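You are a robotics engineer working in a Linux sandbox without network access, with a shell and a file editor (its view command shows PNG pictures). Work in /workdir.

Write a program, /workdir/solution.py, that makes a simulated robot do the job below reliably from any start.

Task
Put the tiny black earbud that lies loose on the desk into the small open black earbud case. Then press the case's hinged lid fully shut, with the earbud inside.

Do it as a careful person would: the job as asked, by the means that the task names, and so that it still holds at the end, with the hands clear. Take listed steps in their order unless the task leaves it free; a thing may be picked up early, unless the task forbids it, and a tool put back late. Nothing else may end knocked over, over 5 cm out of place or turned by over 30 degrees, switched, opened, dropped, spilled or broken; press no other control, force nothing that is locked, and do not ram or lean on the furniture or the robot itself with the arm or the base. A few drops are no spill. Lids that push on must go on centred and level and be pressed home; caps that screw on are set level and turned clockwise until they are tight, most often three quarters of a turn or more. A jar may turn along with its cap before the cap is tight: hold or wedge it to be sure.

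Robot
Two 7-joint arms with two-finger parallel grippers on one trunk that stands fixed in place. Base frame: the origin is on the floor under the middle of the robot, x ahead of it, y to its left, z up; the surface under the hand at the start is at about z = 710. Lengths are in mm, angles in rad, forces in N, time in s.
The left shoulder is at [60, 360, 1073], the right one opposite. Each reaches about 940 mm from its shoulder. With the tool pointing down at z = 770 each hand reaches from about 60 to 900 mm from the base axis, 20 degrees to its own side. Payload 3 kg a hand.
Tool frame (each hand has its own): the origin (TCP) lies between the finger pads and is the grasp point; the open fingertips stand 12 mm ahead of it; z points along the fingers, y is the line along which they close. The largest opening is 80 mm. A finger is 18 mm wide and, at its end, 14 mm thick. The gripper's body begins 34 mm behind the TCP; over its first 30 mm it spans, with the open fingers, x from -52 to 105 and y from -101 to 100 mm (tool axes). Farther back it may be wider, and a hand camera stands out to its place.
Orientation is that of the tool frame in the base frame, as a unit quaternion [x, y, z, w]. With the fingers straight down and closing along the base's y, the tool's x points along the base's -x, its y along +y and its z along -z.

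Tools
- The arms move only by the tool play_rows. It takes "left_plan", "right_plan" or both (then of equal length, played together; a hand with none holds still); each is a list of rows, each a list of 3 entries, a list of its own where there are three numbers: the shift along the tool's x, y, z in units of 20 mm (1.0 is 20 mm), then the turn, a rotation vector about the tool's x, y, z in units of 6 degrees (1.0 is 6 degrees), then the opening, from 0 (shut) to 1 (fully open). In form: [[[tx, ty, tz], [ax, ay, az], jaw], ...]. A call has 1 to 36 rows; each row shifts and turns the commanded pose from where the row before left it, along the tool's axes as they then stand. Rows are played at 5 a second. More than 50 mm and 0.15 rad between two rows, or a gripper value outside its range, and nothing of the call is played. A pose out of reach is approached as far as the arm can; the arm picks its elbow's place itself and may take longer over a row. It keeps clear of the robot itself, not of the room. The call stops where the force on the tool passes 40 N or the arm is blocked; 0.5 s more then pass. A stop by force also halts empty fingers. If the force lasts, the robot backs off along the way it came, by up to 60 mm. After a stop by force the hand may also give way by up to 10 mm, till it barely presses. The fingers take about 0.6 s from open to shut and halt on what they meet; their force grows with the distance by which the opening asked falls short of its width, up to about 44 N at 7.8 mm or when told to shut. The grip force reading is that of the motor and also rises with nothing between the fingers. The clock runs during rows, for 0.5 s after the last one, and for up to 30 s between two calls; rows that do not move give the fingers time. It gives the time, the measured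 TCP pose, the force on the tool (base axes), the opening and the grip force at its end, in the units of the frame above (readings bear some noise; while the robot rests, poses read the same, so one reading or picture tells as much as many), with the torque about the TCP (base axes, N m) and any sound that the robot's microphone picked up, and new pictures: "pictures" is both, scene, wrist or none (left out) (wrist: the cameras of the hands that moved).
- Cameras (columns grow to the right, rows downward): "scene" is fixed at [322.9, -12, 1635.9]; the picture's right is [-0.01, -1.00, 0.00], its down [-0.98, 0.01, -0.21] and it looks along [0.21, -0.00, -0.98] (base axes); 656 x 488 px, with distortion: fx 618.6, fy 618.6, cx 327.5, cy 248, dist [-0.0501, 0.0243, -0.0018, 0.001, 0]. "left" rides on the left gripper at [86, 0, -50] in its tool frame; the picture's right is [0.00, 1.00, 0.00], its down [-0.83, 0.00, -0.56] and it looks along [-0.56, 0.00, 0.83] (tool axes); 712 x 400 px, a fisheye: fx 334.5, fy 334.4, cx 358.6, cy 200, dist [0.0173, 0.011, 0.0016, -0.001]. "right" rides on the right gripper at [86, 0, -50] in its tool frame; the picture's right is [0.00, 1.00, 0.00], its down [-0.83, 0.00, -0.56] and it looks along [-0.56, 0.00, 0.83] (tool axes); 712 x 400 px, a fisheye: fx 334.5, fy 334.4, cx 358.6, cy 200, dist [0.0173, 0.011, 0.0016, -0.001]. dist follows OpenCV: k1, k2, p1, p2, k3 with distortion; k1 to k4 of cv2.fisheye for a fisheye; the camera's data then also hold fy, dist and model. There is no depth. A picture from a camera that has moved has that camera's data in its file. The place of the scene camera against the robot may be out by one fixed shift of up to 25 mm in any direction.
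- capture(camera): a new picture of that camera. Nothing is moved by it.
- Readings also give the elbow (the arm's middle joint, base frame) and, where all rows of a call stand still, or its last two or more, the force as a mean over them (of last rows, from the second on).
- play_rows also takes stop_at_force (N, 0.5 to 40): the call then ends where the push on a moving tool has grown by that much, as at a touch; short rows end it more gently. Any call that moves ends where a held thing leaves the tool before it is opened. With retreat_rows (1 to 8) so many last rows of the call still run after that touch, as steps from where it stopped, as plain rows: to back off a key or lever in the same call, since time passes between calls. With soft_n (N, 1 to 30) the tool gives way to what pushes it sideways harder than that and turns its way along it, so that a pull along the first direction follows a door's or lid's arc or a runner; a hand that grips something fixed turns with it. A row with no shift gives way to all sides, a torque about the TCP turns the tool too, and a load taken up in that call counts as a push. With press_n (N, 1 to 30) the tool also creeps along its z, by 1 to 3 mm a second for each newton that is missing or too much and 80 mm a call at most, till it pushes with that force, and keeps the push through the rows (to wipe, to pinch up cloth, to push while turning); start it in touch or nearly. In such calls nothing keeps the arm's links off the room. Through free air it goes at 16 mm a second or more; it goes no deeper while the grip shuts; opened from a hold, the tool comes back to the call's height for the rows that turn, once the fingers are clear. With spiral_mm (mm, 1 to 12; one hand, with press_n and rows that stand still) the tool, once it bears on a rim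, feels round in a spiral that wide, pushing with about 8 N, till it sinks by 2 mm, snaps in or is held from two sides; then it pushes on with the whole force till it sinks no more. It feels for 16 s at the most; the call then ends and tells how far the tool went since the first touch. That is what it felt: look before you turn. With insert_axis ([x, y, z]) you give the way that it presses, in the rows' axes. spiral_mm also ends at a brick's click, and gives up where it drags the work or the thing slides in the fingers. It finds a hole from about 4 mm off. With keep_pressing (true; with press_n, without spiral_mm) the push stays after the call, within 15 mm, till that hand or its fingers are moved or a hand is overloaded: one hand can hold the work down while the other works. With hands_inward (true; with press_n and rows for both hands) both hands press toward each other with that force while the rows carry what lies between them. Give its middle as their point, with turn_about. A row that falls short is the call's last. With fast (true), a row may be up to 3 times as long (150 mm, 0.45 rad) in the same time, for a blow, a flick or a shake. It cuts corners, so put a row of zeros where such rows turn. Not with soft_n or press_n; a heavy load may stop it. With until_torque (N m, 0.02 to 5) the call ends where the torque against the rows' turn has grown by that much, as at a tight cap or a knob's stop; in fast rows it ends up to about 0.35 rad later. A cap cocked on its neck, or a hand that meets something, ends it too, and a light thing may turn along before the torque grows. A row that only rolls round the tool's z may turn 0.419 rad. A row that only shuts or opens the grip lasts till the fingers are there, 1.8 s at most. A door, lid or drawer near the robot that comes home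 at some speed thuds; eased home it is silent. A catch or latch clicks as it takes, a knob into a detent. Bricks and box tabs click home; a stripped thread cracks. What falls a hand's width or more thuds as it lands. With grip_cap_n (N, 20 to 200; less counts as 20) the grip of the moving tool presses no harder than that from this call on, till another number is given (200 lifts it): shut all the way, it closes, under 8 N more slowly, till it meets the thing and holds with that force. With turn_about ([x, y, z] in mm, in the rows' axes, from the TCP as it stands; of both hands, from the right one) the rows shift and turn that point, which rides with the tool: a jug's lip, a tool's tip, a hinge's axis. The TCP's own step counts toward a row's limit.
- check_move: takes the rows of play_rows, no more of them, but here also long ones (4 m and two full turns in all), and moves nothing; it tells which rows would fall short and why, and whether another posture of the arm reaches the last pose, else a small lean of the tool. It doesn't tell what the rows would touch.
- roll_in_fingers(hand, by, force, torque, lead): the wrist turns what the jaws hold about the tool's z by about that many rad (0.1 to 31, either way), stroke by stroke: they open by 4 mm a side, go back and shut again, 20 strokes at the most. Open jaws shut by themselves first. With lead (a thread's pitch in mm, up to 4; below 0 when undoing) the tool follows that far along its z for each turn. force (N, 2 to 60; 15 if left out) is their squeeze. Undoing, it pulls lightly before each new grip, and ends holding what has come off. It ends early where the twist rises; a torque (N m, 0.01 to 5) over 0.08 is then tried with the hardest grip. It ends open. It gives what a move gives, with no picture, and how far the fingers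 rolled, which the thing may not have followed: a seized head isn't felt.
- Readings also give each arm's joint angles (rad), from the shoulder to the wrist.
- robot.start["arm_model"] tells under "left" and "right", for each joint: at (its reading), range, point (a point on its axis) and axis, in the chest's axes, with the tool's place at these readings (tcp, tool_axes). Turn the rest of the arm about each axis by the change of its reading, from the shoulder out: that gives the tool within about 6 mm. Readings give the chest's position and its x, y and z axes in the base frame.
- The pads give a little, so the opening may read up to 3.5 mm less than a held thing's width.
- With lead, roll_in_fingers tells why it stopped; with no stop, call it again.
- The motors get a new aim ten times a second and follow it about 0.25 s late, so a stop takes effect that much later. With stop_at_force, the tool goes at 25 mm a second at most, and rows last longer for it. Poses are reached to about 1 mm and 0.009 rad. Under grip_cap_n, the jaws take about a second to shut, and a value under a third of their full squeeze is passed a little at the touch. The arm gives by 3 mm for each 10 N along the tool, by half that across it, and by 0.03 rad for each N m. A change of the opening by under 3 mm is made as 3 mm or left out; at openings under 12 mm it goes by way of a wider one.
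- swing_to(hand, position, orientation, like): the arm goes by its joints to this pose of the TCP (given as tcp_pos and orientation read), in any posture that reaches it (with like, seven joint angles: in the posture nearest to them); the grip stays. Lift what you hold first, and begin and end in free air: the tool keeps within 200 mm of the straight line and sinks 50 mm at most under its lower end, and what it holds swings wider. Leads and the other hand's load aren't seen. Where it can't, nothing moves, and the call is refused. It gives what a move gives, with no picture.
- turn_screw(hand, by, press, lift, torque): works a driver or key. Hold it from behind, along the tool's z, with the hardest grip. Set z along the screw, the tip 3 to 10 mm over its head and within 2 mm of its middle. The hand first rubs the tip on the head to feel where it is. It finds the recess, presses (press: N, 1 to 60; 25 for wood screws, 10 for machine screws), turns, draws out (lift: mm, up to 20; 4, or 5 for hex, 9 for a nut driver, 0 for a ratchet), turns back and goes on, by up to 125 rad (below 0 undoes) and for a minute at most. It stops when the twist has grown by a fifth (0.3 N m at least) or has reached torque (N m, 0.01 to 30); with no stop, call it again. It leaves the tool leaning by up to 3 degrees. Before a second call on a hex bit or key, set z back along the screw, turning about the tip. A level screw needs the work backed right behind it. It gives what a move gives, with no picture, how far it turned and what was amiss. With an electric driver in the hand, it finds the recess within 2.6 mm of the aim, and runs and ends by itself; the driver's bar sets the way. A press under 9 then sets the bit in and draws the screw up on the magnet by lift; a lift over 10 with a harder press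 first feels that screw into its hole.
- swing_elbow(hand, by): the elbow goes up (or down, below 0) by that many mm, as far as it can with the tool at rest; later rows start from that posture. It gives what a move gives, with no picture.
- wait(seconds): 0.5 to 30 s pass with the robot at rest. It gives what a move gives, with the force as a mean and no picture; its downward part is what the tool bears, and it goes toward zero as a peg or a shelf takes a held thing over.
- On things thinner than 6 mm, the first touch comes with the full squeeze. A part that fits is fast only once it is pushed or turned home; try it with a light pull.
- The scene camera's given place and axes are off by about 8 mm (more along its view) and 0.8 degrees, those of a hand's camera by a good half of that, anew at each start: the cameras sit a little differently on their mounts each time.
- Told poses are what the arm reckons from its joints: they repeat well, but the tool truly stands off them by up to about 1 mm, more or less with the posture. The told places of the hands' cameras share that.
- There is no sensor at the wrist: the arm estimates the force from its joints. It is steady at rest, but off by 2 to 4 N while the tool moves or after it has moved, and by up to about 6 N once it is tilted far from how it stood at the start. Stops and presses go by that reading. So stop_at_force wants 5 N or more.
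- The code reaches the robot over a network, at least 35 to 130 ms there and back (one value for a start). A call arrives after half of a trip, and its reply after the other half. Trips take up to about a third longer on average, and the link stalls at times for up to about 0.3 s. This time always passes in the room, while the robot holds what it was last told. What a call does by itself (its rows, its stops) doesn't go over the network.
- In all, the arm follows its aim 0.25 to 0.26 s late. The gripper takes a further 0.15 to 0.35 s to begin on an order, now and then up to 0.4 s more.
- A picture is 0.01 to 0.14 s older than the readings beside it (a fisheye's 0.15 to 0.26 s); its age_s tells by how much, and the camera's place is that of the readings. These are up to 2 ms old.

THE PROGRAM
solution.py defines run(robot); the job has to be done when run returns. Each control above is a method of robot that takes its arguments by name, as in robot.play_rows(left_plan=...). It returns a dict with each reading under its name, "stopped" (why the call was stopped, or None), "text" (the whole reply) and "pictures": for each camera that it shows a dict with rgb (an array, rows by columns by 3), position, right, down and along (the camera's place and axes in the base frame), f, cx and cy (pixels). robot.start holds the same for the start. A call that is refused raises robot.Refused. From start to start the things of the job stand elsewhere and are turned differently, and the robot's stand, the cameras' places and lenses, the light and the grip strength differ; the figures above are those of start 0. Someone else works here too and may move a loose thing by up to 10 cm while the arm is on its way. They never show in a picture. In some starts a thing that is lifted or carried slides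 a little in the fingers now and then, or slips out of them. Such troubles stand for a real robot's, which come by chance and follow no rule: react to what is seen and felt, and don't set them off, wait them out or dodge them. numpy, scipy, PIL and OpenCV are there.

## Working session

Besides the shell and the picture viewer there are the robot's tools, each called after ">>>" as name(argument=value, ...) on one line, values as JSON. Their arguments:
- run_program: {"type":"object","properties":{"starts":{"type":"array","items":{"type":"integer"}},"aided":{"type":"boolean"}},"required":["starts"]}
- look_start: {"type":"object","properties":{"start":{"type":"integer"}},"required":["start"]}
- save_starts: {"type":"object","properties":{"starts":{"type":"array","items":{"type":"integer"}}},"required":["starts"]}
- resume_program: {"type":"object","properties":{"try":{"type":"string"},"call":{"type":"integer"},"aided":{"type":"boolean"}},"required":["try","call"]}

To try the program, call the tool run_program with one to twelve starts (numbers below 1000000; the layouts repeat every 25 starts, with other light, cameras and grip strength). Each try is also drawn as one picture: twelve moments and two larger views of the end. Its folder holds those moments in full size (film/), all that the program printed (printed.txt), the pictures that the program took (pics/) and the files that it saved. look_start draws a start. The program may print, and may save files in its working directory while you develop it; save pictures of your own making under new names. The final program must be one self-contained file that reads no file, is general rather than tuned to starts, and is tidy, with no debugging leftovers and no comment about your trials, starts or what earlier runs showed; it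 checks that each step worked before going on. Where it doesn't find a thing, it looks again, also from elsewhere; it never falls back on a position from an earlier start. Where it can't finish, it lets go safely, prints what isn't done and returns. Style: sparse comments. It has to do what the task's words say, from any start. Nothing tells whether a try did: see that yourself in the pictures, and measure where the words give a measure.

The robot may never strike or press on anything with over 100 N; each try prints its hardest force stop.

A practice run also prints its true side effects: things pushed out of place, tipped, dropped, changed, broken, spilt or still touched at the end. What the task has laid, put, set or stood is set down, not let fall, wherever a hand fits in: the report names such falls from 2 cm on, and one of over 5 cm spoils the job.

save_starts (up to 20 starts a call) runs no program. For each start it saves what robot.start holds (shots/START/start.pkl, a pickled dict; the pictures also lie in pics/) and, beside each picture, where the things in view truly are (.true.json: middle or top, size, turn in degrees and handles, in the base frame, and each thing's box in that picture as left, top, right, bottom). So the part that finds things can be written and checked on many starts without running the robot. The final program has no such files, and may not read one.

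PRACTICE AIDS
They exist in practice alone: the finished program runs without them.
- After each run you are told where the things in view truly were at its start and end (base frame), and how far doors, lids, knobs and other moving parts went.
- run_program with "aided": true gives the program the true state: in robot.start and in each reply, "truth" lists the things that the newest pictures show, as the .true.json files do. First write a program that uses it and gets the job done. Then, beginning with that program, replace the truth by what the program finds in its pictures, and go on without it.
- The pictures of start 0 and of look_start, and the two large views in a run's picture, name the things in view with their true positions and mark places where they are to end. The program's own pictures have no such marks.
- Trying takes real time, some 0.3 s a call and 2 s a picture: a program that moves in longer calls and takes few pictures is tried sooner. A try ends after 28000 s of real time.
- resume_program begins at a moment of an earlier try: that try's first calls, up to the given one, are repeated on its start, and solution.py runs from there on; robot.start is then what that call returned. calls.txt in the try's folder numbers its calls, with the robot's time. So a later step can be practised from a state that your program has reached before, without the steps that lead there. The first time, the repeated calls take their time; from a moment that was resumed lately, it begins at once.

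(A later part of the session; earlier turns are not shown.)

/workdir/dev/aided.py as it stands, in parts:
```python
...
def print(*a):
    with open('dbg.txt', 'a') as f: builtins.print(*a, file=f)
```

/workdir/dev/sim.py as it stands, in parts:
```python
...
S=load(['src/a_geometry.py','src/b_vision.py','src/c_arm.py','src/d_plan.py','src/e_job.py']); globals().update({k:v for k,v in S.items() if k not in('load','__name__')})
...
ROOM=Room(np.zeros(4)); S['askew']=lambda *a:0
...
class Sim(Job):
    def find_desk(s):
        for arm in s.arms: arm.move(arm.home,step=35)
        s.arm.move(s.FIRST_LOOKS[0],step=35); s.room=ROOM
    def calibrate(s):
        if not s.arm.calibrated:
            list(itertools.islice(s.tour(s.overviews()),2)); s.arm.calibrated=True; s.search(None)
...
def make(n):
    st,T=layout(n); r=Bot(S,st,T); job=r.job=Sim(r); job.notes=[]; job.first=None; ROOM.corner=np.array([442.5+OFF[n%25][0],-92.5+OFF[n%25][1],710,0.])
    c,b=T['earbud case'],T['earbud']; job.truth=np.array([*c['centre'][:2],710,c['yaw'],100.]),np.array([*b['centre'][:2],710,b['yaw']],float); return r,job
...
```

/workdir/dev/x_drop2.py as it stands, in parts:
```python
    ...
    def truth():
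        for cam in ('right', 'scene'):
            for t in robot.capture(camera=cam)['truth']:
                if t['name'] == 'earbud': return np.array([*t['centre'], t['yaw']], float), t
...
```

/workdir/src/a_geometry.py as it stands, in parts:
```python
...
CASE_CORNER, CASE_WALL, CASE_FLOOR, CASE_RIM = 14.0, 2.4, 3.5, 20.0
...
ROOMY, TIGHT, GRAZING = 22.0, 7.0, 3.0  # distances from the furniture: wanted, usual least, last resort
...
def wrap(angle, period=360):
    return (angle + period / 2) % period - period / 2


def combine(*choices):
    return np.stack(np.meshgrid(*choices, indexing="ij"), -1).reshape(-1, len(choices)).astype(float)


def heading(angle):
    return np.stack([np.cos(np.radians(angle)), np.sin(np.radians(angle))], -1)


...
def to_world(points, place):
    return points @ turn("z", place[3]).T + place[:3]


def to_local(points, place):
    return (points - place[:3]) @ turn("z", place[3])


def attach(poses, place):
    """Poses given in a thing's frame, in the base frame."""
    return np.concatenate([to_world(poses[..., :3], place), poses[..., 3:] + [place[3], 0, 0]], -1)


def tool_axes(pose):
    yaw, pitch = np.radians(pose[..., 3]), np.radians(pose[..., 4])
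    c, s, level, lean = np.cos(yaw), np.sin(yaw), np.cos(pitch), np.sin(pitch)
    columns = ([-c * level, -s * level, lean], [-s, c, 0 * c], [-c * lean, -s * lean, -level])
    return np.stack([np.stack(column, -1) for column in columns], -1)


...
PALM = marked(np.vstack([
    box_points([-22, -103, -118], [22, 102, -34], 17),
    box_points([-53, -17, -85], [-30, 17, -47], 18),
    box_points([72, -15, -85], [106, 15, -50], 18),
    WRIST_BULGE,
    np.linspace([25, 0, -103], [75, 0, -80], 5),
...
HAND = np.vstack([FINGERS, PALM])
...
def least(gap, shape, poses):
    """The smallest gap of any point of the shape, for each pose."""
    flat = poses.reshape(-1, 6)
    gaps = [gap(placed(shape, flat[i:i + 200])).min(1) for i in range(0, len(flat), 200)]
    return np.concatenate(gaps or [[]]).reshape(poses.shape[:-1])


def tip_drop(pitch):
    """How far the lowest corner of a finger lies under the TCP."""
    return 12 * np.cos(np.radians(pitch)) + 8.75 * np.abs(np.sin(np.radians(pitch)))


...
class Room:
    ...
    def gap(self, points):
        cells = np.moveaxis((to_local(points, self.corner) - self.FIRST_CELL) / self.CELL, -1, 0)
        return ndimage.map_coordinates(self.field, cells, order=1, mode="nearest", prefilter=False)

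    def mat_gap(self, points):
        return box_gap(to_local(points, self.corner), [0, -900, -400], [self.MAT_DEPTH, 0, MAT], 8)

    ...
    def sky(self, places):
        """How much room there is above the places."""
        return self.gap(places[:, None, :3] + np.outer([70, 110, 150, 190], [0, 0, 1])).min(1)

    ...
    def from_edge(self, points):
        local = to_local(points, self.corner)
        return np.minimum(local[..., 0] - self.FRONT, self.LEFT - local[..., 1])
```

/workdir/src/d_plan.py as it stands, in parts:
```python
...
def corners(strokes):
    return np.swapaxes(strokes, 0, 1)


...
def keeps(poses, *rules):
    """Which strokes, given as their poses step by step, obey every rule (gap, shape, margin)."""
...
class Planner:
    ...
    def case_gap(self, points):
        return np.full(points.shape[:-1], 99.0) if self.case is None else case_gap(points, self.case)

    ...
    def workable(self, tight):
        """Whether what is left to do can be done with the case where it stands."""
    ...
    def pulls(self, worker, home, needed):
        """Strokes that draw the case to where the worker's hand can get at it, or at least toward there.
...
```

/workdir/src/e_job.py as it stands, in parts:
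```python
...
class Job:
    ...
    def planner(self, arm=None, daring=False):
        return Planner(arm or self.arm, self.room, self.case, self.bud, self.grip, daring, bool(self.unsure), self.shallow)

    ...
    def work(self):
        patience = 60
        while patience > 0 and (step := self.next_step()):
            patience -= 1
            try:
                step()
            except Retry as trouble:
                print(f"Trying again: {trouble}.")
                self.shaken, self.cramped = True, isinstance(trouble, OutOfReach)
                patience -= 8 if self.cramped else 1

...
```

View /workdir/dev_a.png

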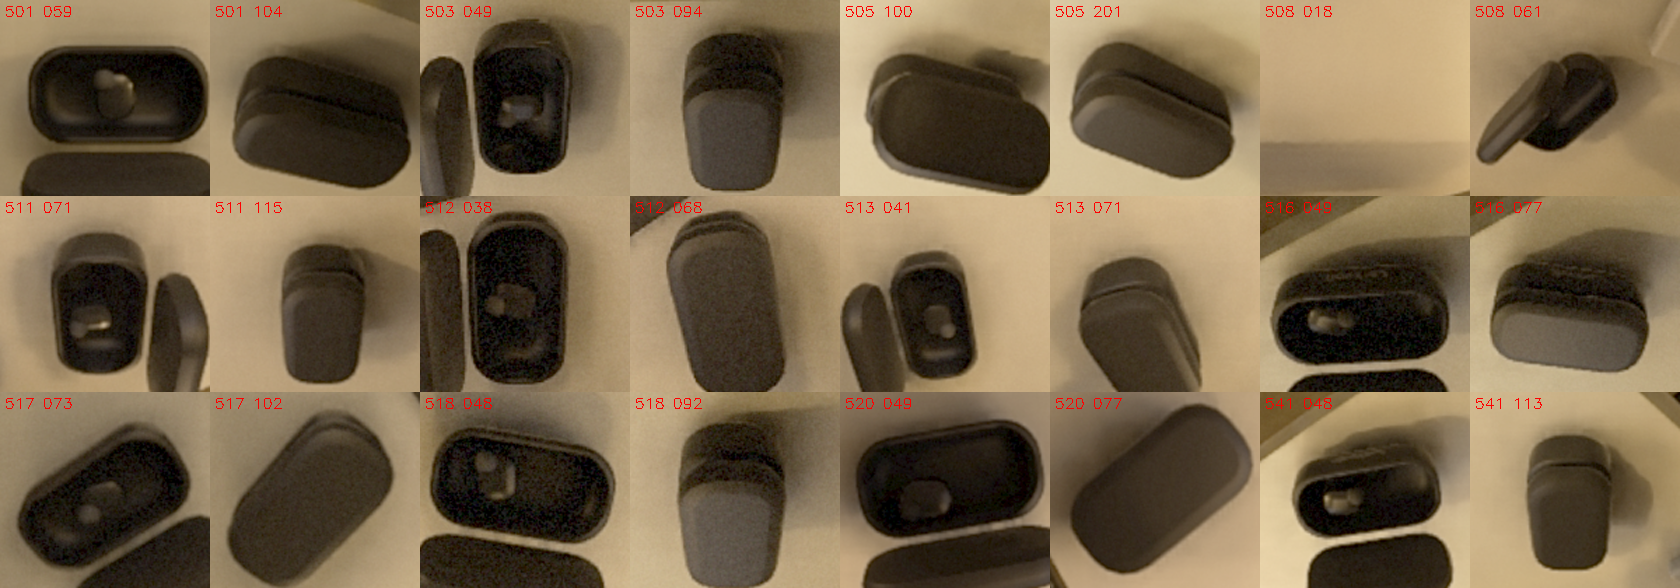

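View /workdir/runs/046_start508/film.png

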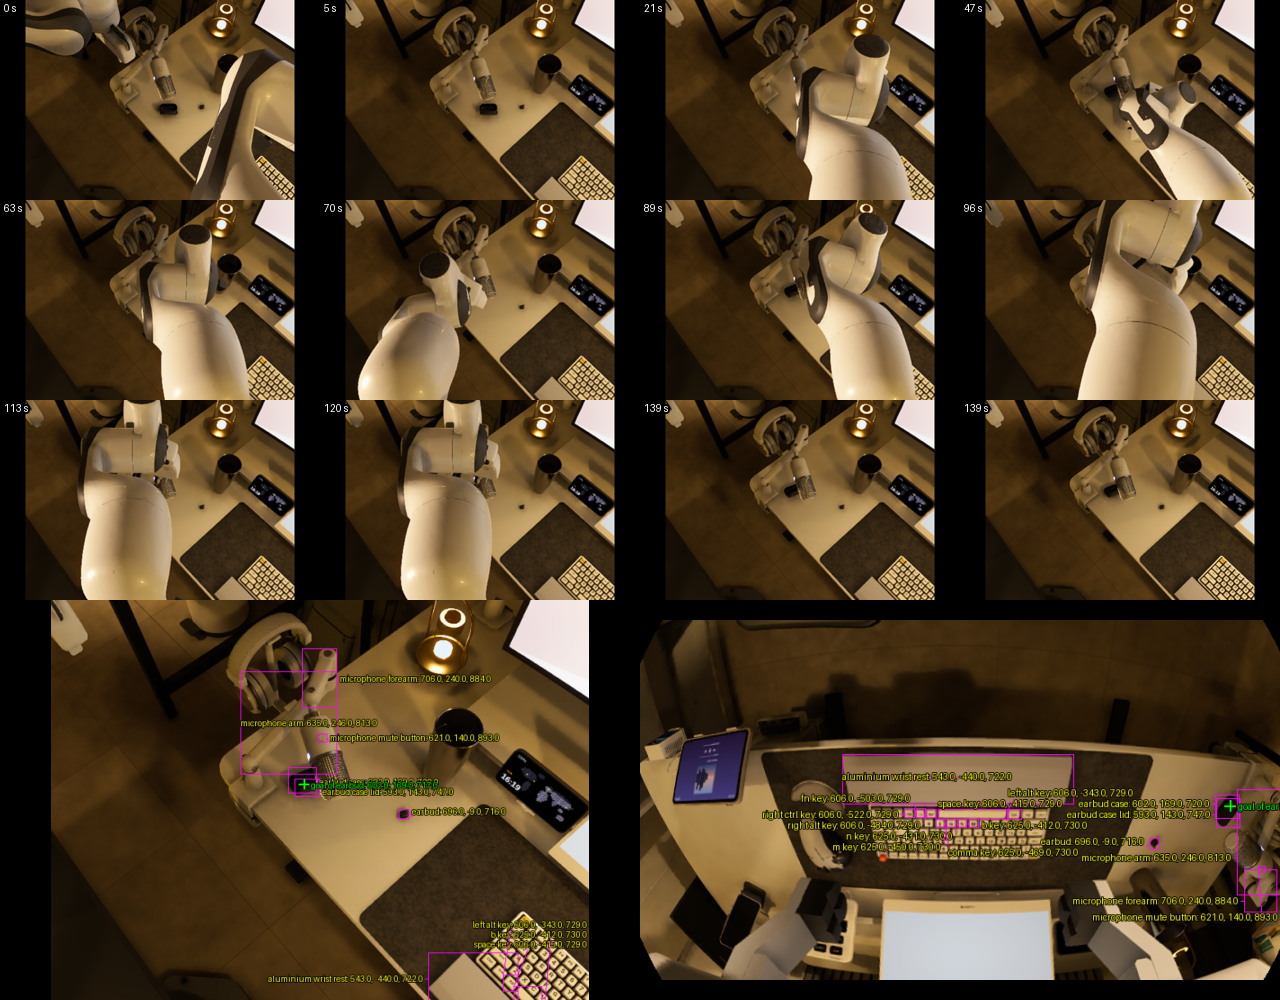

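```bash
cd /workdir; cat dev/mont.py; ls runs/046_start505/pics | grep png | tr '\n' ' '; echo; cat runs/046_start505/calls.txt | awk '{printf "%s:%s:%s ", $1,$2,substr($4,1,4)}'
```

```text
"""Montage of a run's wrist pictures: python dev/mont.py RUN first last cols"""
import sys,glob,cv2,numpy as np,os
d=f'/workdir/runs/{sys.argv[1]}'; a,b,c=map(int,sys.argv[2:5])
fs=[f for f in sorted(glob.glob(d+'/pics/*.png')) if a<=int(os.path.basename(f)[:3])<=b and 'scene' not in f]
ims=[]
for f in fs:
    im=cv2.imread(f)[40:360,170:550].copy(); im=(255*(im/255)**.7).astype(np.uint8); cv2.putText(im,os.path.basename(f)[:5],(4,18),0,.6,(0,0,255),2); ims.append(im)
ims+=[0*ims[0]]*(-len(ims)%c)
cv2.imwrite('/workdir/dev_a.png',np.vstack([np.hstack(ims[i:i+c]) for i in range(0,len(ims),c)]))
000_left.png 000_right.png 000_scene.png 006_right.png 010_right.png 014_right.png 020_left.png 023_left.png 027_left.png 034_left.png 043_left.png 050_right.png 057_right.png 063_left.png 070_left.png 074_left.png 082_left.png 086_left.png 100_left.png 103_left.png 119_left.png 122_left.png 137_left.png 140_left.png 154_left.png 158_left.png 173_left.png 176_left.png 191_left.png 194_left.png 201_left.png 
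1:2.2:play 2:4.6:play 3:7.7:play 4:8.8:wait 5:8.9:capt 6:15.5:play 7:16.6:wait 8:16.7:capt 9:20.8:play 10:21.9:wait 11:22.0:capt 12:56.1:play 13:62.1:play 14:63.2:wait 15:63.3:capt 16:65.6:play 17:66.7:wait 18:66.8:capt 19:72.9:play 20:74.0:wait 21:74.2:capt 22:75.2:play 23:77.5:play 24:82.9:play 25:84.8:play 26:85.9:wait 27:86.0:capt 28:89.0:play 29:90.8:play 30:93.0:play 31:94.7:play 32:98.0:play 33:99.2:wait 34:99.3:capt 35:113.7:play 36:123.7:play 37:124.9:play 38:126.0:wait 39:126.2:capt 40:127.3:play 41:128.8:play 42:131.6:play 43:133.7:play 44:134.8:wait 45:134.9:capt 46:145.9:play 47:152.8:play 48:154.0:wait 49:154.1:capt 50:155.2:play 51:157.4:play 52:162.3:play 53:164.1:play 54:165.2:wait 55:165.3:capt 56:175.3:play 57:176.4:wait 58:176.6:capt 59:177.7:play 60:178.9:play 61:180.8:play 62:182.0:play 63:189.5:play 64:190.6:wait 65:190.7:capt 66:199.3:play 67:200.5:wait 68:200.6:capt 69:201.7:play 70:203.8:play 71:205.6:play 72:207.0:play 73:208.4:play 74:209.9:play 75:211.3:play 76:218.4:play 77:219.6:play 78:221.5:play 79:222.6:wait 80:222.8:capt 81:226.9:play 82:228.0:wait 83:228.1:capt 84:229.3:play 85:231.3:play 86:233.2:play 87:234.6:play 88:236.0:play 89:237.4:play 90:238.8:play 91:240.3:play 92:241.7:play 93:242.8:wait 94:244.2:play 95:246.2:play 96:247.3:wait 97:247.4:capt 98:251.6:play 99:252.7:wait 100:252.8:capt 101:253.9:play 102:256.0:play 103:257.8:play 104:259.3:play 105:260.7:play 106:262.1:play 107:263.6:play 108:265.0:play 109:270.8:play 110:272.2:play 111:274.1:play 112:275.3:wait 113:275.4:capt 114:278.6:play 115:279.7:wait 116:279.9:capt 117:281.0:play 118:283.1:play 119:284.9:play 120:286.3:play 121:287.7:play 122:289.1:play 123:290.6:play 124:292.0:play 125:296.6:play 126:298.1:play 127:300.0:play 128:301.1:wait 129:301.2:capt 130:305.1:play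 131:306.3:wait 132:306.4:capt 133:307.5:play 134:309.6:play 135:311.4:play 136:312.8:play 137:314.3:play 138:315.7:play 139:317.1:play 140:318.5:play 141:320.0:play 142:321.1:wait 143:322.5:play 144:324.4:play 145:325.6:wait 146:325.7:capt 147:329.7:play 148:330.8:wait 149:331.0:capt 150:332.1:play 151:334.1:play 152:336.0:play 153:337.4:play 154:338.8:play 155:340.3:play 156:341.7:play 157:343.1:play 158:344.6:play 159:345.7:wait 160:347.1:play 161:349.0:play 162:350.1:wait 163:350.2:capt 164:354.4:play 165:355.5:wait 166:355.6:capt 167:356.8:play 168:362.4:play 169:363.8:play 170:365.5:play 171:366.7:wait 172:366.8:capt 173:374.4:play 
```

```bash
cd /workdir; python dev/mont.py 046_start505 63 201 5
```

```text
(no output)
```

View /workdir/dev_a.png

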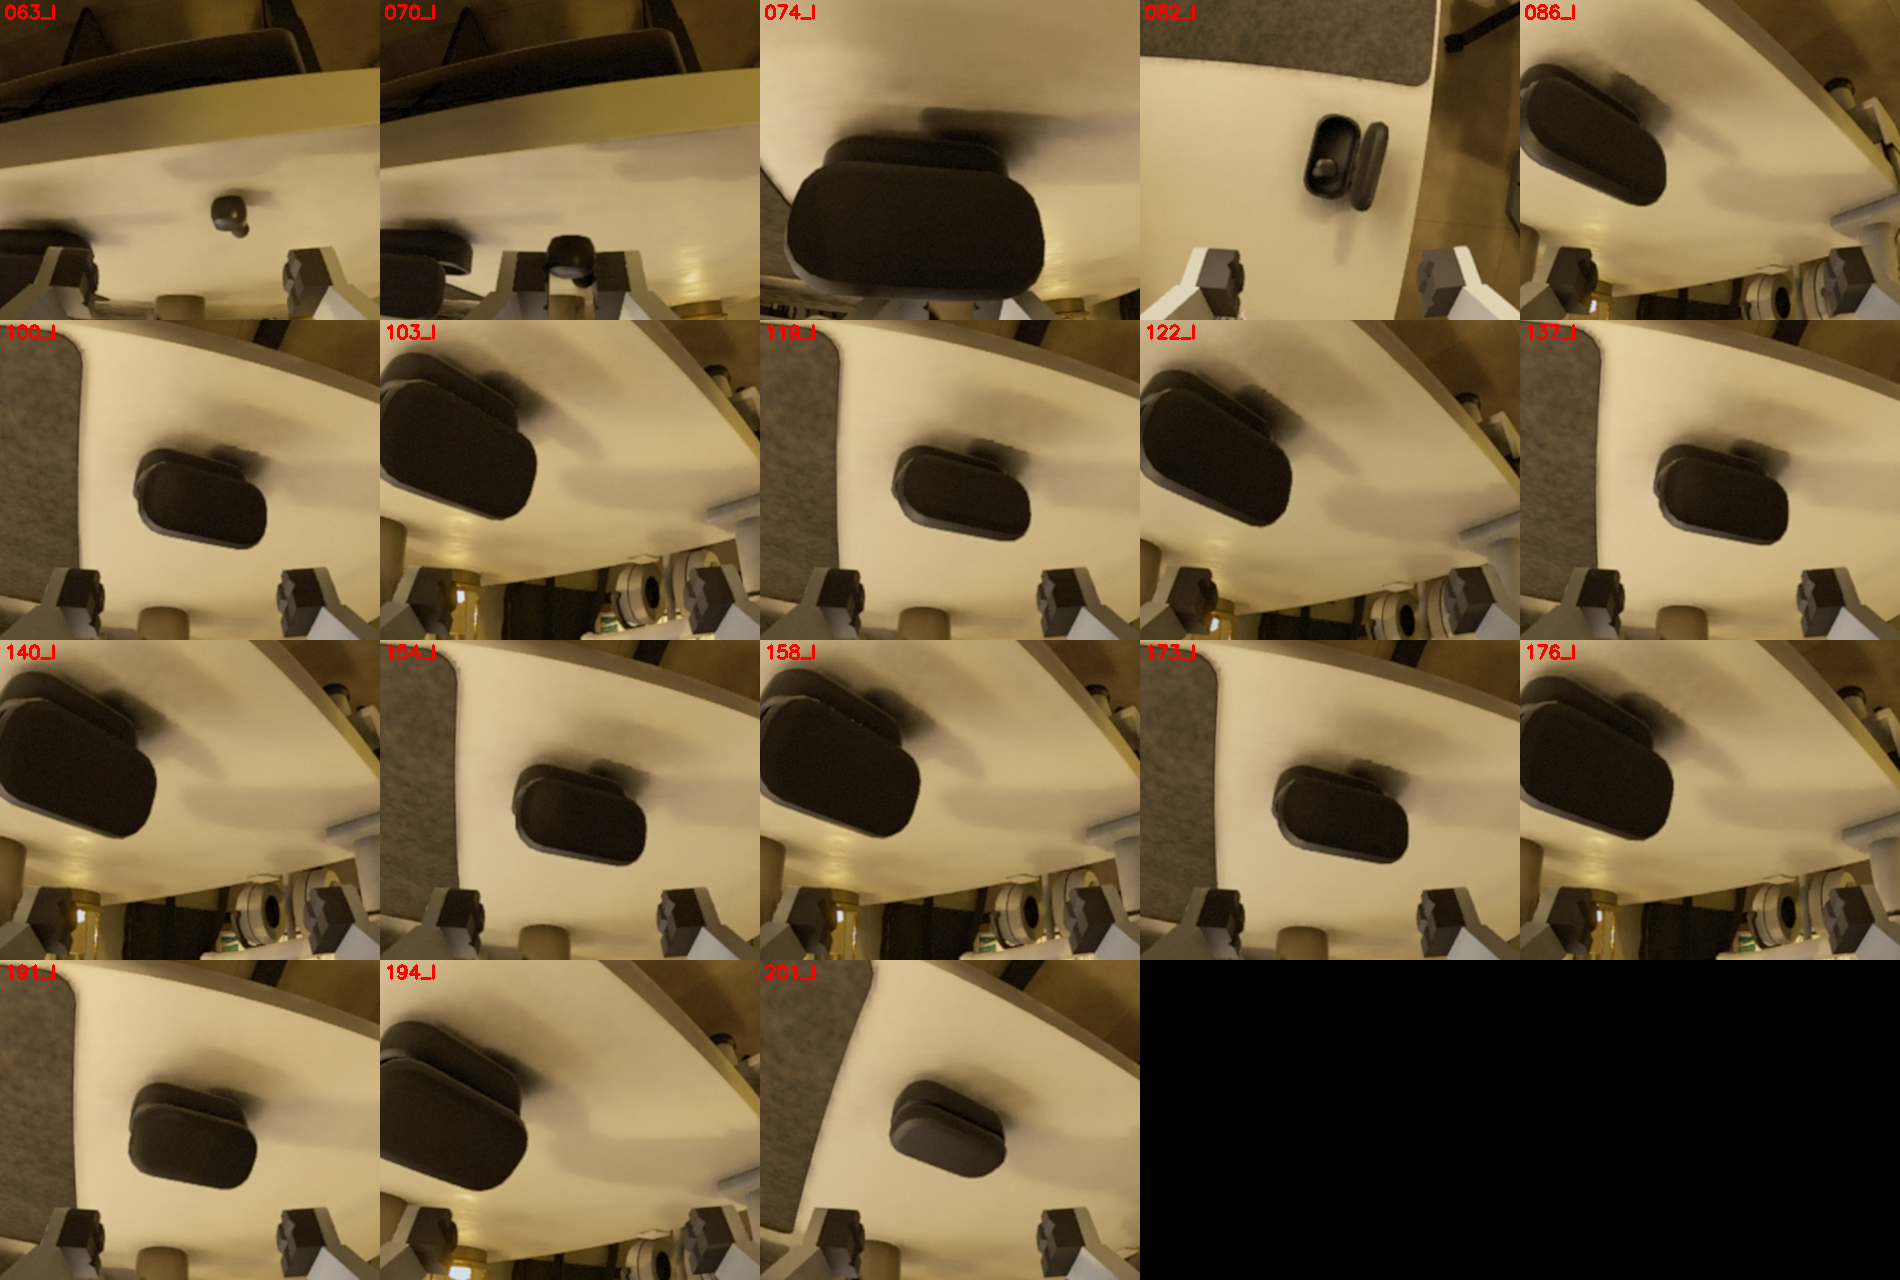

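```bash
cd /workdir/dev; cat mc.py; echo ------; cat mr.py; echo -----; cat fake.py; ls -t | head -40
```

```text
"""Offline runs with the case (or earbud) nudged at random: python mc.py seed0 seed1 [bud]"""
from sim import *
import io,contextlib,traceback
_shut=Job.shut
def shut(s):
    up=s.case[4]>UPRIGHT; _shut(s)
    if up: s.case[:2]+=heading(s.case[3]+90)*s.rng.uniform(2,13); s.case[3]+=s.rng.normal()*7
Job.shut=shut
for seed in (range(int(sys.argv[1]),int(sys.argv[2])) if ',' not in sys.argv[1] else map(int,filter(None,sys.argv[1].split(',')))):
    rng=np.random.default_rng(seed); n=seed%25; r,job=make(n); job.rng=rng; case,bud=job.truth; job.first=case.copy(); S['RANDOM']=np.random.default_rng(0)
    thing=bud if 'bud' in sys.argv else case; t0=thing.copy()
    while True:
        thing[:2]=t0[:2]+heading(rng.uniform(0,360))*rng.uniform(45,100); thing[3]=t0[3]+rng.uniform(-25,25); R=38 if thing is case else 12
        if ROOM.from_edge(thing[:3])>R and ROOM.mat_gap(thing[:3]+[0,0,1])>R-10 and ROOM.gap(thing[None,:3]+[0,0,15])[0]>R and np.linalg.norm(case[:2]-bud[:2])>55: break
    print('seed',seed,(thing[:2]-ROOM.corner[:2]+[442.5,-92.5]).round(),'%.0f'%thing[3],end=' | ')
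    out=io.StringIO()
    try:
        with contextlib.redirect_stdout(out): report(n,r,job)
    except Exception: print(traceback.format_exc()[-600:])
    L=out.getvalue().splitlines(); print(L[-1] if L else '',*sorted(set(l[14:] for l in L[:-1])),flush=True)
------
"""Offline runs on random layouts: python mr.py seed0 seed1"""
from sim import *
import io,contextlib,traceback
_shut=Job.shut
def shut(s):
    up=s.case[4]>UPRIGHT; _shut(s)
    if up: s.case[:2]+=heading(s.case[3]+90)*s.rng.uniform(2,13); s.case[3]+=s.rng.normal()*7
Job.shut=shut
def setup(seed):
    rng=np.random.default_rng(seed)
    while True:
        n=rng.integers(25); c=rng.uniform([465,-67],[690,130]); b=rng.uniform([452,-75],[690,130]); o=np.array(OFF[n])
        if np.linalg.norm(c-b)>68 and max(c[0],b[0])+o[0]<850 and min(c[0],b[0])+o[0]>200: break
    r,job=make(n); job.rng=rng; S['RANDOM']=np.random.default_rng(0)
    job.truth=np.array([*(c+o),710,rng.uniform(-180,180),100.]),np.array([*(b+o),710,rng.uniform(-180,180)])
    print('seed',seed,'case',c.round(),'%.0f'%job.truth[0][3],'bud',b.round(),end=' | ')
    return n,r,job
if __name__=='__main__':
  for seed in (range(int(sys.argv[1]),int(sys.argv[2])) if ',' not in sys.argv[1] else map(int,filter(None,sys.argv[1].split(',')))):
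    n,r,job=setup(seed); out=io.StringIO()
    try:
        with contextlib.redirect_stdout(out): report(n,r,job)
    except Exception: print(traceback.format_exc()[-600:])
    L=out.getvalue().splitlines(); print(L[-1] if L else '',*sorted(set(l[14:] for l in L[:-1])),flush=True)
-----
"""Kinematic stand-in for the robot, to test planning offline."""
import itertools, sys, pickle, json, time, numpy as np
from scipy.spatial.transform import Rotation as Rot
def load(parts):
    ns = {'__name__': 'sol'}
    exec(compile(''.join(open('/workdir/' + p).read() for p in parts), 'sol', 'exec'), ns)
    return ns
def layout(s):
    T = {}
    for c in ['left', 'right', 'scene']:
        for t in json.load(open(f'/workdir/shots/{s}/pics/000_{c}.true.json'))['things']: T[t['name']] = t
    if 'microphone' not in T:
        o = {9: (-100, 0)}.get(s % 25)
        if o: T['microphone'] = dict(name='microphone', centre=np.array([564 + o[0], 124 + o[1], 860]))
    return pickle.load(open(f'/workdir/shots/{s}/start.pkl', 'rb')), T
class Fake:
    class Refused(Exception): pass
    def __init__(s, S, start, T):
        s.start = dict(start, truth=list(T.values())); s.T = T; s.S = S; s.state = dict(start); s.arms = {h: S['Arm'](s, h) for h in ('left', 'right')}
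        s.pose = {h: s.arms[h].measured() for h in s.arms}; s.held = None; s.rows = 0; s.trace = []; s.margin = 9
    def reply(s): return dict(s.state, text='', stopped=None, truth=list(s.T.values()), pictures={c: None for c in ('left', 'right', 'scene')})
    def wait(s, seconds): return s.reply()
    def capture(s, camera): return s.reply()
    def play_rows(s, left_plan=None, right_plan=None, **kw):
        h = 'left' if left_plan else 'right'; a = s.arms[h]; p, R = s.pose[h]; q = np.array([s.state[h + '_joint angles']], float)
        for t, w, jaw in left_plan or right_plan:
            assert np.linalg.norm(t) * 20 <= 50 and np.radians(np.linalg.norm(w) * 6) <= .15, (t, w)
            s.rows += 1; p0, R0 = p, R
            p = p + R @ t * 20; R = R @ Rot.from_rotvec(np.array(w) * 6, degrees=True).as_matrix()
            for _ in range(3):
                tcp, ax, P, A = a.chain(q); J = np.concatenate([np.cross(A, tcp - P) / 1000, A], -1)[:, 0].T
                q = q + np.linalg.pinv(J) @ np.r_[(p - tcp[0]) / 1000, Rot.from_matrix(R @ ax[0].T).as_rotvec()]
            s.margin = min(s.margin, np.minimum(q - a.limits[:, 0], a.limits[:, 1] - q).min())
            c, e = s.T['earbud case'], s.T['earbud']; width = jaw * 80
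            if jaw > 0: s.held = None
            elif 'grip_cap_n' in kw and s.held is None and s.T['earbud case lid']['now'] > 2:
                s.held = e; e['centre'] = np.array(e['centre']) - R[:, 1] * ((np.array(e['centre']) - p) @ R[:, 1])
            if s.held is not None:
                t = s.held; t['centre'] = p + R @ R0.T @ (t['centre'] - p0); t['yaw'] += np.degrees(Rot.from_matrix(R @ R0.T).as_rotvec()[2]); width = 17
            s.state[h + '_width'] = width
            s.trace.append((h, np.r_[p, np.degrees(np.arctan2(-R[0, 1], R[1, 1])), np.degrees(np.arctan2(R[2, 0], -R[2, 2])), width], s.held is e))
        s.pose[h] = p, R; s.state.update({h + '_tcp_pos': p, h + '_orientation': Rot.from_matrix(R).as_quat(), h + '_joint angles': q[0]})
        return s.reply()
def teleporting(S):
    old = S['Aided'].check
    def check(self, kind):
        c = self.robot.T['earbud case']; c['centre'] = np.r_[self.case[:2], 720]; c['yaw'] = self.case[3]; self.robot.T['earbud case lid']['now'] = self.case[4]; old(self, kind)
    S['Aided'].check = check; S['Job'].feel = lambda self, pose: 0.
if __name__ == '__main__':
    np.set_printoptions(suppress=True, precision=1, linewidth=160)
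    S = load(['src/a_geometry.py', 'src/c_arm.py', 'src/d_plan.py', 'src/e_job.py', 'dev/aided.py'])
    teleporting(S)
    S['print'] = (lambda *a: None) if '-q' in sys.argv else print
    for s in [int(a) for a in sys.argv[1:] if a != '-q']:
        st, T = layout(s); r = Fake(S, st, T); job = S['Aided'](r); t = time.time(); c0 = np.array(T['earbud case']['centre']); y0 = T['earbud case']['yaw']; res = 'ok'
        try: job.run()
        except S['Retry'] as e: res = str(e)
        P = np.array([p for h, p, _ in r.trace]); Z = [p[2] for _, p, l in r.trace if l]
        print(s, res, 'room %.1f' % S['least'](job.room.gap, S['HAND'], P).min(), 'joint %.2f' % r.margin, 'rows', r.rows, 'arms', ''.join(k[0] for k, _ in itertools.groupby(h for h, _, _ in r.trace))[2:], 'fall %.0f' % (T['earbud']['centre'][2] - 719.5), 'carry z %.0f' % max(Z or [0]), 'case moved', (T['earbud case']['centre'] - c0)[:2], round(T['earbud case']['yaw'] - y0), 't %.0f' % (time.time() - t), flush=True)
sim.py
sg.py
xq2.py
xq.py
xi.py
w3.py
w2.py
w1.py
xp.py
x_drop2.py
tidy.py
xn.py
x20.py
probe_link.py
x7b.py
x7.py
tum.py
xold.py
x216.py
probe_hull.py
hullfit.py
geo.py
inside.py
mont.py
h2.py
mr.py
sub.py
build.sh
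inject.py
h1.py
mc.py
z8.py
rep.py
z7.py
z4.py
z6.py
z5.py
z3.py
z2.py
rec.py
```

```bash
cd /workdir/dev; export OMP_NUM_THREADS=1; cat > xu.py <<'E'
from sim import *
r,job=make(8); job.find_desk(); job.truth[0][:]=[602,169,710,162,100]; job.calibrate()
case=job.case
for P in (np.arange(-48,49,6),np.arange(-72,73,6)):
    S['PITCHES']=P; S['hook_strokes'].cache_clear()
    for along in (-16,16):
        st,c=S['hook_strokes'](along); w=attach(st,case)
        room=least(ROOM.gap,HAND,corners(w)).min(0); gr=least(ROOM.ground_gap,HAND,corners(w)).min(0)
        print(len(P),along,len(st),'max pitch',np.abs(st[:,1,4]).max())
        for i in np.argsort(-np.minimum(room,gr+10))[:6]: print('   ',w[i,1],'room %.0f ground %.0f'%(room[i],gr[i]))
E
python xu.py
```

```text
17 -16 712 max pitch 48.0
    [620.4 117.1 735.8 182.  -42.   80. ] room 4 ground -8
    [612.2 117.3 735.8 172.  -42.   80. ] room 1 ground -8
    [604.1 118.9 735.8 162.  -42.   80. ] room -6 ground -8
    [620.4 117.1 735.8 182.  -42.   80. ] room -6 ground -8
    [624.7 119.6 735.8 192.  -42.   80. ] room -6 ground -8
    [628.5 118.4 735.8 192.  -42.   80. ] room -7 ground -8
17 16 712 max pitch 48.0
    [558.1 140.8 736.8 312.   -6.   80. ] room -7 ground 14
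    [557.1 141.8 737.6 312.  -12.   80. ] room -8 ground 14
    [558.1 140.8 736.8 312.   -6.   80. ] room -8 ground 14
    [559.1 135.9 735.8 322.  -30.   80. ] room -8 ground 11
    [562.6 133.2 737.6 322.  -12.   80. ] room -8 ground 14
    [585.7 123.1 738.8 362.  -42.   80. ] room -8 ground 6
25 -16 970 max pitch 72.0
    [620.4 117.1 735.8 182.  -42.   80. ] room 4 ground -8
    [612.2 117.3 735.8 172.  -42.   80. ] room 1 ground -8
    [604.1 118.9 735.8 162.  -42.   80. ] room -6 ground -8
    [620.4 117.1 735.8 182.  -42.   80. ] room -6 ground -8
    [624.7 119.6 735.8 192.  -42.   80. ] room -6 ground -8
    [628.5 118.4 735.8 192.  -42.   80. ] room -7 ground -8
25 16 970 max pitch 72.0
    [558.1 140.8 736.8 312.   -6.   80. ] room -7 ground 14
    [557.1 141.8 737.6 312.  -12.   80. ] room -8 ground 14
    [558.1 140.8 736.8 312.   -6.   80. ] room -8 ground 14
    [559.1 135.9 735.8 322.  -30.   80. ] room -8 ground 11
    [562.6 133.2 737.6 322.  -12.   80. ] room -8 ground 14
    [585.7 123.1 738.8 362.  -42.   80. ] room -8 ground 6
```

```bash
cd /workdir; for r in 036 037 038 039 040 041 042 044 045 046; do for d in runs/${r}_*; do [ -d $d ] && s=$(grep -h "Trying\|Not done" $d/printed.txt | sed 's/Trying again: //' | sort | uniq -c | awk '{$1=$1};1' | tr '\n' '|' | cut -c1-170) && [ -n "$s" ] && echo "$(basename $d) $s"; done; done; ls -d runs/03[6-9]* runs/04* | wc -l
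```

```text
038_start301 1 Not done: the lid is not shut; the case is out of its place.|1 the finger did not meet the lid.|4 the lid does not stay down.|
038_start305 1 Not done: the lid is not shut; the case is out of its place.|1 the finger did not meet the lid.|3 the lid does not stay down.|
038_start316 1 the case is not seen where it was.|
038_start319 1 the earbud is not seen where it was.|
042_start301 1 the finger did not meet the lid.|
042_start305 1 Not done: the earbud is not in the case; the lid is not shut; the case is out of its place.|5 no safe way to grip the earbud.|
044_start403 2 the case is not seen where it was.|
044_start405 1 the case is not seen where it was.|1 the finger did not meet the lid.|
044_start420 1 the finger did not meet the lid.|
045_start404 1 the finger did not meet the lid.|
045_start408 1 the finger did not meet the lid.|
045_start416 1 Not done: the earbud is not in the case; the lid is not shut; the case is out of its place.|12 the arm stopped: stopped in row 3 (right hand): the force on the tool cha
045_start422 1 the case is not seen where it was.|
046_start505 3 the finger did not meet the lid.|
046_start508 1 Not done: the earbud is not in the case; the lid is not shut; the case is out of its place.|5 no safe way to grip the earbud.|1 the case is not seen where it was.|
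046_start511 1 the case is not seen where it was.|
046_start541 1 the finger did not meet the lid.|
56
```

```bash
cd /workdir/dev; export OMP_NUM_THREADS=1; cat > mf.py <<'E'
"""First-step feasibility with the case nudged at random: python mf.py seed0 seed1"""
from sim import *
def setup(seed):
    rng=np.random.default_rng(seed); n=seed%25; r,job=make(n); case,bud=job.truth; job.first=case.copy(); S['RANDOM']=np.random.default_rng(0); t0=case.copy()
    while True:
        case[:2]=t0[:2]+heading(rng.uniform(0,360))*rng.uniform(45,100); case[3]=t0[3]+rng.uniform(-25,25); R=38
        if ROOM.from_edge(case[:3])>R and ROOM.mat_gap(case[:3]+[0,0,1])>R-10 and ROOM.gap(case[None,:3]+[0,0,15])[0]>R and np.linalg.norm(case[:2]-bud[:2])>55: break
    return n,r,job
if __name__=='__main__':
  for seed in range(int(sys.argv[1]),int(sys.argv[2])):
    n,r,job=setup(seed); case=job.truth[0]
    loc=to_local(case[:3],ROOM.corner)
    if ROOM.sky(case[None])[0]>40 and case[0]<880: print(seed,'open',flush=True); continue
    job.find_desk(); job.calibrate(); t=time.time()
    ok=''
    if any(job.planner(a).workable(TIGHT) for a in job.arms): ok='work'
    else:
        for a in job.arms:
            for d in (False,True):
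                if not ok and job.planner(a,daring=d).pulls(job.arm,job.home,True): ok='pull'+'D'*d
    print(seed,ok or 'NONE',loc[:2].round(),'%.0f'%wrap(case[3]),'x%.0f'%case[0],'t%.0f'%(time.time()-t),flush=True)
E
(timeout 570 python mf.py 0 150 > /tmp/fa.txt 2>&1 &); timeout 570 python mf.py 150 300 > /tmp/fb.txt 2>&1; cat /tmp/fa.txt /tmp/fb.txt | awk '{print $2}' | sort | uniq -c; grep -h NONE /tmp/fa.txt /tmp/fb.txt
```

```text
     23 NONE
    141 open
     78 pull
     13 pullD
     36 work
5 NONE [184.  87.] 93 x927 t9
11 NONE [133. 272.] -166 x575 t3
18 NONE [128. 246.] 158 x570 t8
33 NONE [100. 240.] 132 x593 t5
36 NONE [111. 280.] -151 x553 t5
58 NONE [126. 251.] 121 x619 t4
68 NONE [ 93. 251.] 161 x536 t8
93 NONE [117. 191.] 153 x560 t8
111 NONE [113. 264.] -171 x556 t3
116 NONE [129. 287.] -90 x672 t1
136 NONE [117. 255.] 170 x559 t4
172 NONE [124. 237.] -75 x516 t7
179 NONE [121. 192.] 158 x613 t10
191 NONE [173. 189.] -133 x715 t5
205 NONE [152.  56.] 122 x894 t9
230 NONE [177.  91.] 127 x919 t6
251 NONE [ 94. 254.] 77 x536 t4
261 NONE [119. 298.] -158 x561 t3
266 NONE [105. 272.] -92 x647 t3
280 NONE [189.  86.] 119 x931 t6
286 NONE [132. 281.] -158 x574 t5
291 NONE [111. 272.] -101 x653 t3
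293 NONE [102. 272.] 144 x545 t2
```

```bash
cd /workdir/dev; export OMP_NUM_THREADS=1; cat > xv.py <<'E'
from mf import *
def tipposes(case, spot, h):
    yaw,pitch,side,op=combine(range(0,360,10),range(-78,79,6),(1,-1),(0,40,80)).T
    poses=np.c_[np.zeros((len(yaw),2)),h+tip_drop(pitch),yaw,pitch,op]
    tip=np.c_[-8.75*np.sign(pitch),(op/2+7)*side,np.full(len(yaw),12)]
    poses[:,:2]=spot-np.einsum('nij,nj->ni',tool_axes(poses),tip)[:,:2]
    return attach(poses,case)
for seed in [-1]+[int(a) for a in sys.argv[1:]]:
    n,r,job=setup(max(seed,8)); case=job.truth[0]
    if seed<0: case[:]=[602,169,710,162,100]
    job.find_desk(); line='%d %s %.0f'%(seed,to_local(case[:3],ROOM.corner)[:2].round(),wrap(case[3]))
    for name,spots,h in (('in',combine((-20,-10,0,10,20),(-7,0,7)),CASE_RIM-6),('out',np.vstack([combine((-25,0,25),(-32,45)),combine((-46,46),(-10,10))]),8)):
        best=[]
        for sp in spots:
            w=tipposes(case,sp,h); w=w[keeps(w[None],(ROOM.gap,PALM[::6],3),(ROOM.ground_gap,PALM,5),(ROOM.gap,HAND,3),(lambda p:case_gap(p,case),HAND,2))]
            if len(w):
                room=least(ROOM.gap,HAND,w); i=room.argmax(); best.append((room[i],w[i],to_world(np.r_[sp,0],case)[:2]-case[:2]))
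        best.sort(key=lambda b:-b[0])
        line+='\n     %s: '%name+' | '.join('r%.0f y%.0f p%.0f o%.0f at%s'%(b[0],wrap(b[1][3]),b[1][4],b[1][5],b[2].round()) for b in best[:4])
    print(line,flush=True)
E
(timeout 560 python xv.py 11 18 33 36 58 68 93 111 116 > /tmp/va.txt 2>&1 &);  timeout 560 python xv.py 136 172 179 191 251 261 266 286 291 293 | tail -n +4; cat /tmp/va.txt
```

```text
136 [117. 255.] 170
     in: 
     out: r17 y-120 p54 o40 at[-33. -40.] | r13 y-120 p54 o80 at[ -8. -44.] | r11 y-130 p54 o0 at[-47.  -2.] | r10 y-30 p54 o80 at[47.  2.]
172 [124. 237.] -75
     in: r5 y-115 p60 o80 at[  3. -10.] | r4 y-115 p60 o80 at[0. 0.]
     out: r19 y-115 p54 o80 at[-24. -33.] | r18 y-115 p54 o80 at[  3. -47.] | r13 y-125 p54 o40 at[-31.  -8.] | r11 y-105 p54 o40 at[ 22. -42.]
179 [121. 192.] 158
     in: r14 y158 p-36 o80 at[19. -7.] | r8 y-172 p-36 o80 at[ 9. -4.] | r8 y38 p60 o80 at[0. 0.] | r3 y-52 p-36 o80 at[-19.   7.]
     out: r38 y-122 p54 o80 at[  6. -51.] | r25 y-2 p-54 o80 at[-46.   8.] | r20 y-102 p48 o80 at[-40. -32.] | r16 y-172 p54 o80 at[-17. -42.]
191 [173. 189.] -133
     in: r17 y-123 p60 o40 at[-7. -7.] | r17 y147 p-12 o40 at[19. 10.] | r6 y147 p-6 o40 at[12.  3.] | r6 y147 p-6 o80 at[ 5. -5.]
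     out: r32 y-123 p54 o80 at[-24. -40.] | r31 y-123 p54 o80 at[-39. -27.] | r25 y-123 p54 o0 at[ 16. -49.] | r21 y137 p-18 o80 at[24. 40.]
251 [ 94. 254.] 77
     in: r8 y-113 p60 o40 at[ -2. -10.]
     out: r24 y-123 p54 o40 at[-20. -42.] | r23 y-133 p54 o0 at[-50. -14.] | r19 y-113 p54 o80 at[ -1. -47.] | r4 y57 p-72 o80 at[-44.  10.]
261 [119. 298.] -158
     in: 
     out: 
266 [105. 272.] -92
     in: 
     out: r13 y-132 p54 o0 at[-33. -24.] | r13 y-122 p54 o40 at[-12. -46.] | r4 y-112 p54 o80 at[  8. -46.]
286 [132. 281.] -158
     in: 
     out: r14 y-28 p54 o80 at[ 40. -32.] | r8 y-28 p54 o0 at[46.  8.] | r5 y-128 p54 o0 at[-39. -27.] | r4 y-78 p54 o80 at[ 17. -42.]
291 [111. 272.] -101
     in: 
     out: r12 y-121 p54 o40 at[-18. -43.] | r11 y-131 p54 o0 at[-36. -19.] | r5 y-111 p54 o80 at[  1. -47.] | r4 y-31 p54 o80 at[44. -8.]
293 [102. 272.] 144
     in: 
     out: r18 y-136 p54 o0 at[-47. -22.] | r13 y-126 p54 o0 at[-26. -37.] | r11 y-116 p54 o80 at[ -6. -51.]
-1 [110. 262.] 162
     in: 
     out: r17 y-118 p54 o40 at[-38. -35.] | r12 y-108 p54 o80 at[-14. -43.] | r6 y-28 p54 o80 at[47. -5.] | r6 y-58 p0 o80 at[-47.   5.]
11 [133. 272.] -166
     in: 
     out: r9 y-36 p54 o80 at[47.  1.] | r7 y-76 p54 o80 at[ 11. -44.] | r6 y-26 p54 o80 at[ 35. -38.] | r6 y-126 p54 o0 at[-42. -21.]
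18 [128. 246.] 158
     in: r14 y-172 p-36 o80 at[19. -7.] | r6 y-172 p-36 o80 at[ 9. -4.]
     out: r17 y-112 p54 o80 at[-40. -32.] | r15 y-102 p54 o80 at[  6. -51.] | r9 y-22 p54 o80 at[46. -8.] | r9 y168 p-30 o80 at[35. 20.]
33 [100. 240.] 132
     in: r3 y-48 p-12 o80 at[-13.  15.]
     out: r29 y-138 p54 o0 at[-50. -11.] | r28 y-118 p54 o80 at[-17. -49.] | r28 y-128 p54 o40 at[-33. -30.] | r13 y-108 p54 o80 at[ 23. -41.]
36 [111. 280.] -151
     in: 
     out: r12 y-131 p54 o0 at[-36. -31.] | r6 y-31 p54 o80 at[ 44. -27.] | r5 y-61 p-6 o80 at[-45. -13.] | r4 y-111 p54 o80 at[ -0. -51.]
58 [126. 251.] 121
     in: 
     out: r19 y-119 p54 o80 at[-26. -45.] | r13 y-119 p54 o40 at[-39. -23.] | r12 y131 p-30 o80 at[40. -5.] | r11 y-129 p54 o0 at[-51.  -2.]
68 [ 93. 251.] 161
     in: r4 y-39 p-6 o80 at[-19.   7.]
     out: r27 y-119 p54 o40 at[-39. -34.] | r20 y-119 p54 o40 at[-15. -42.] | r16 y-119 p54 o80 at[  9. -51.] | r13 y-59 p0 o80 at[-47.   6.]
93 [117. 191.] 153
     in: r11 y153 p-36 o80 at[18. -9.] | r10 y43 p60 o80 at[ 9. -5.] | r6 y43 p60 o80 at[0. 0.] | r3 y-27 p-42 o80 at[-18.   9.]
     out: r45 y-17 p-66 o80 at[-43. -29.] | r33 y-127 p48 o80 at[  2. -51.] | r23 y-7 p-48 o80 at[-46.  12.] | r17 y-177 p54 o80 at[-20. -40.]
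111 [113. 264.] -171
     in: 
     out: r16 y-131 p54 o0 at[-44. -17.] | r15 y-111 p54 o80 at[-17. -48.] | r5 y-31 p54 o80 at[47. -2.] | r5 y-81 p54 o80 at[ 32. -40.]
116 [129. 287.] -90
     in: 
     out: r12 y-30 p54 o80 at[ 45. -25.] | r5 y-30 p54 o0 at[45. -0.]
```

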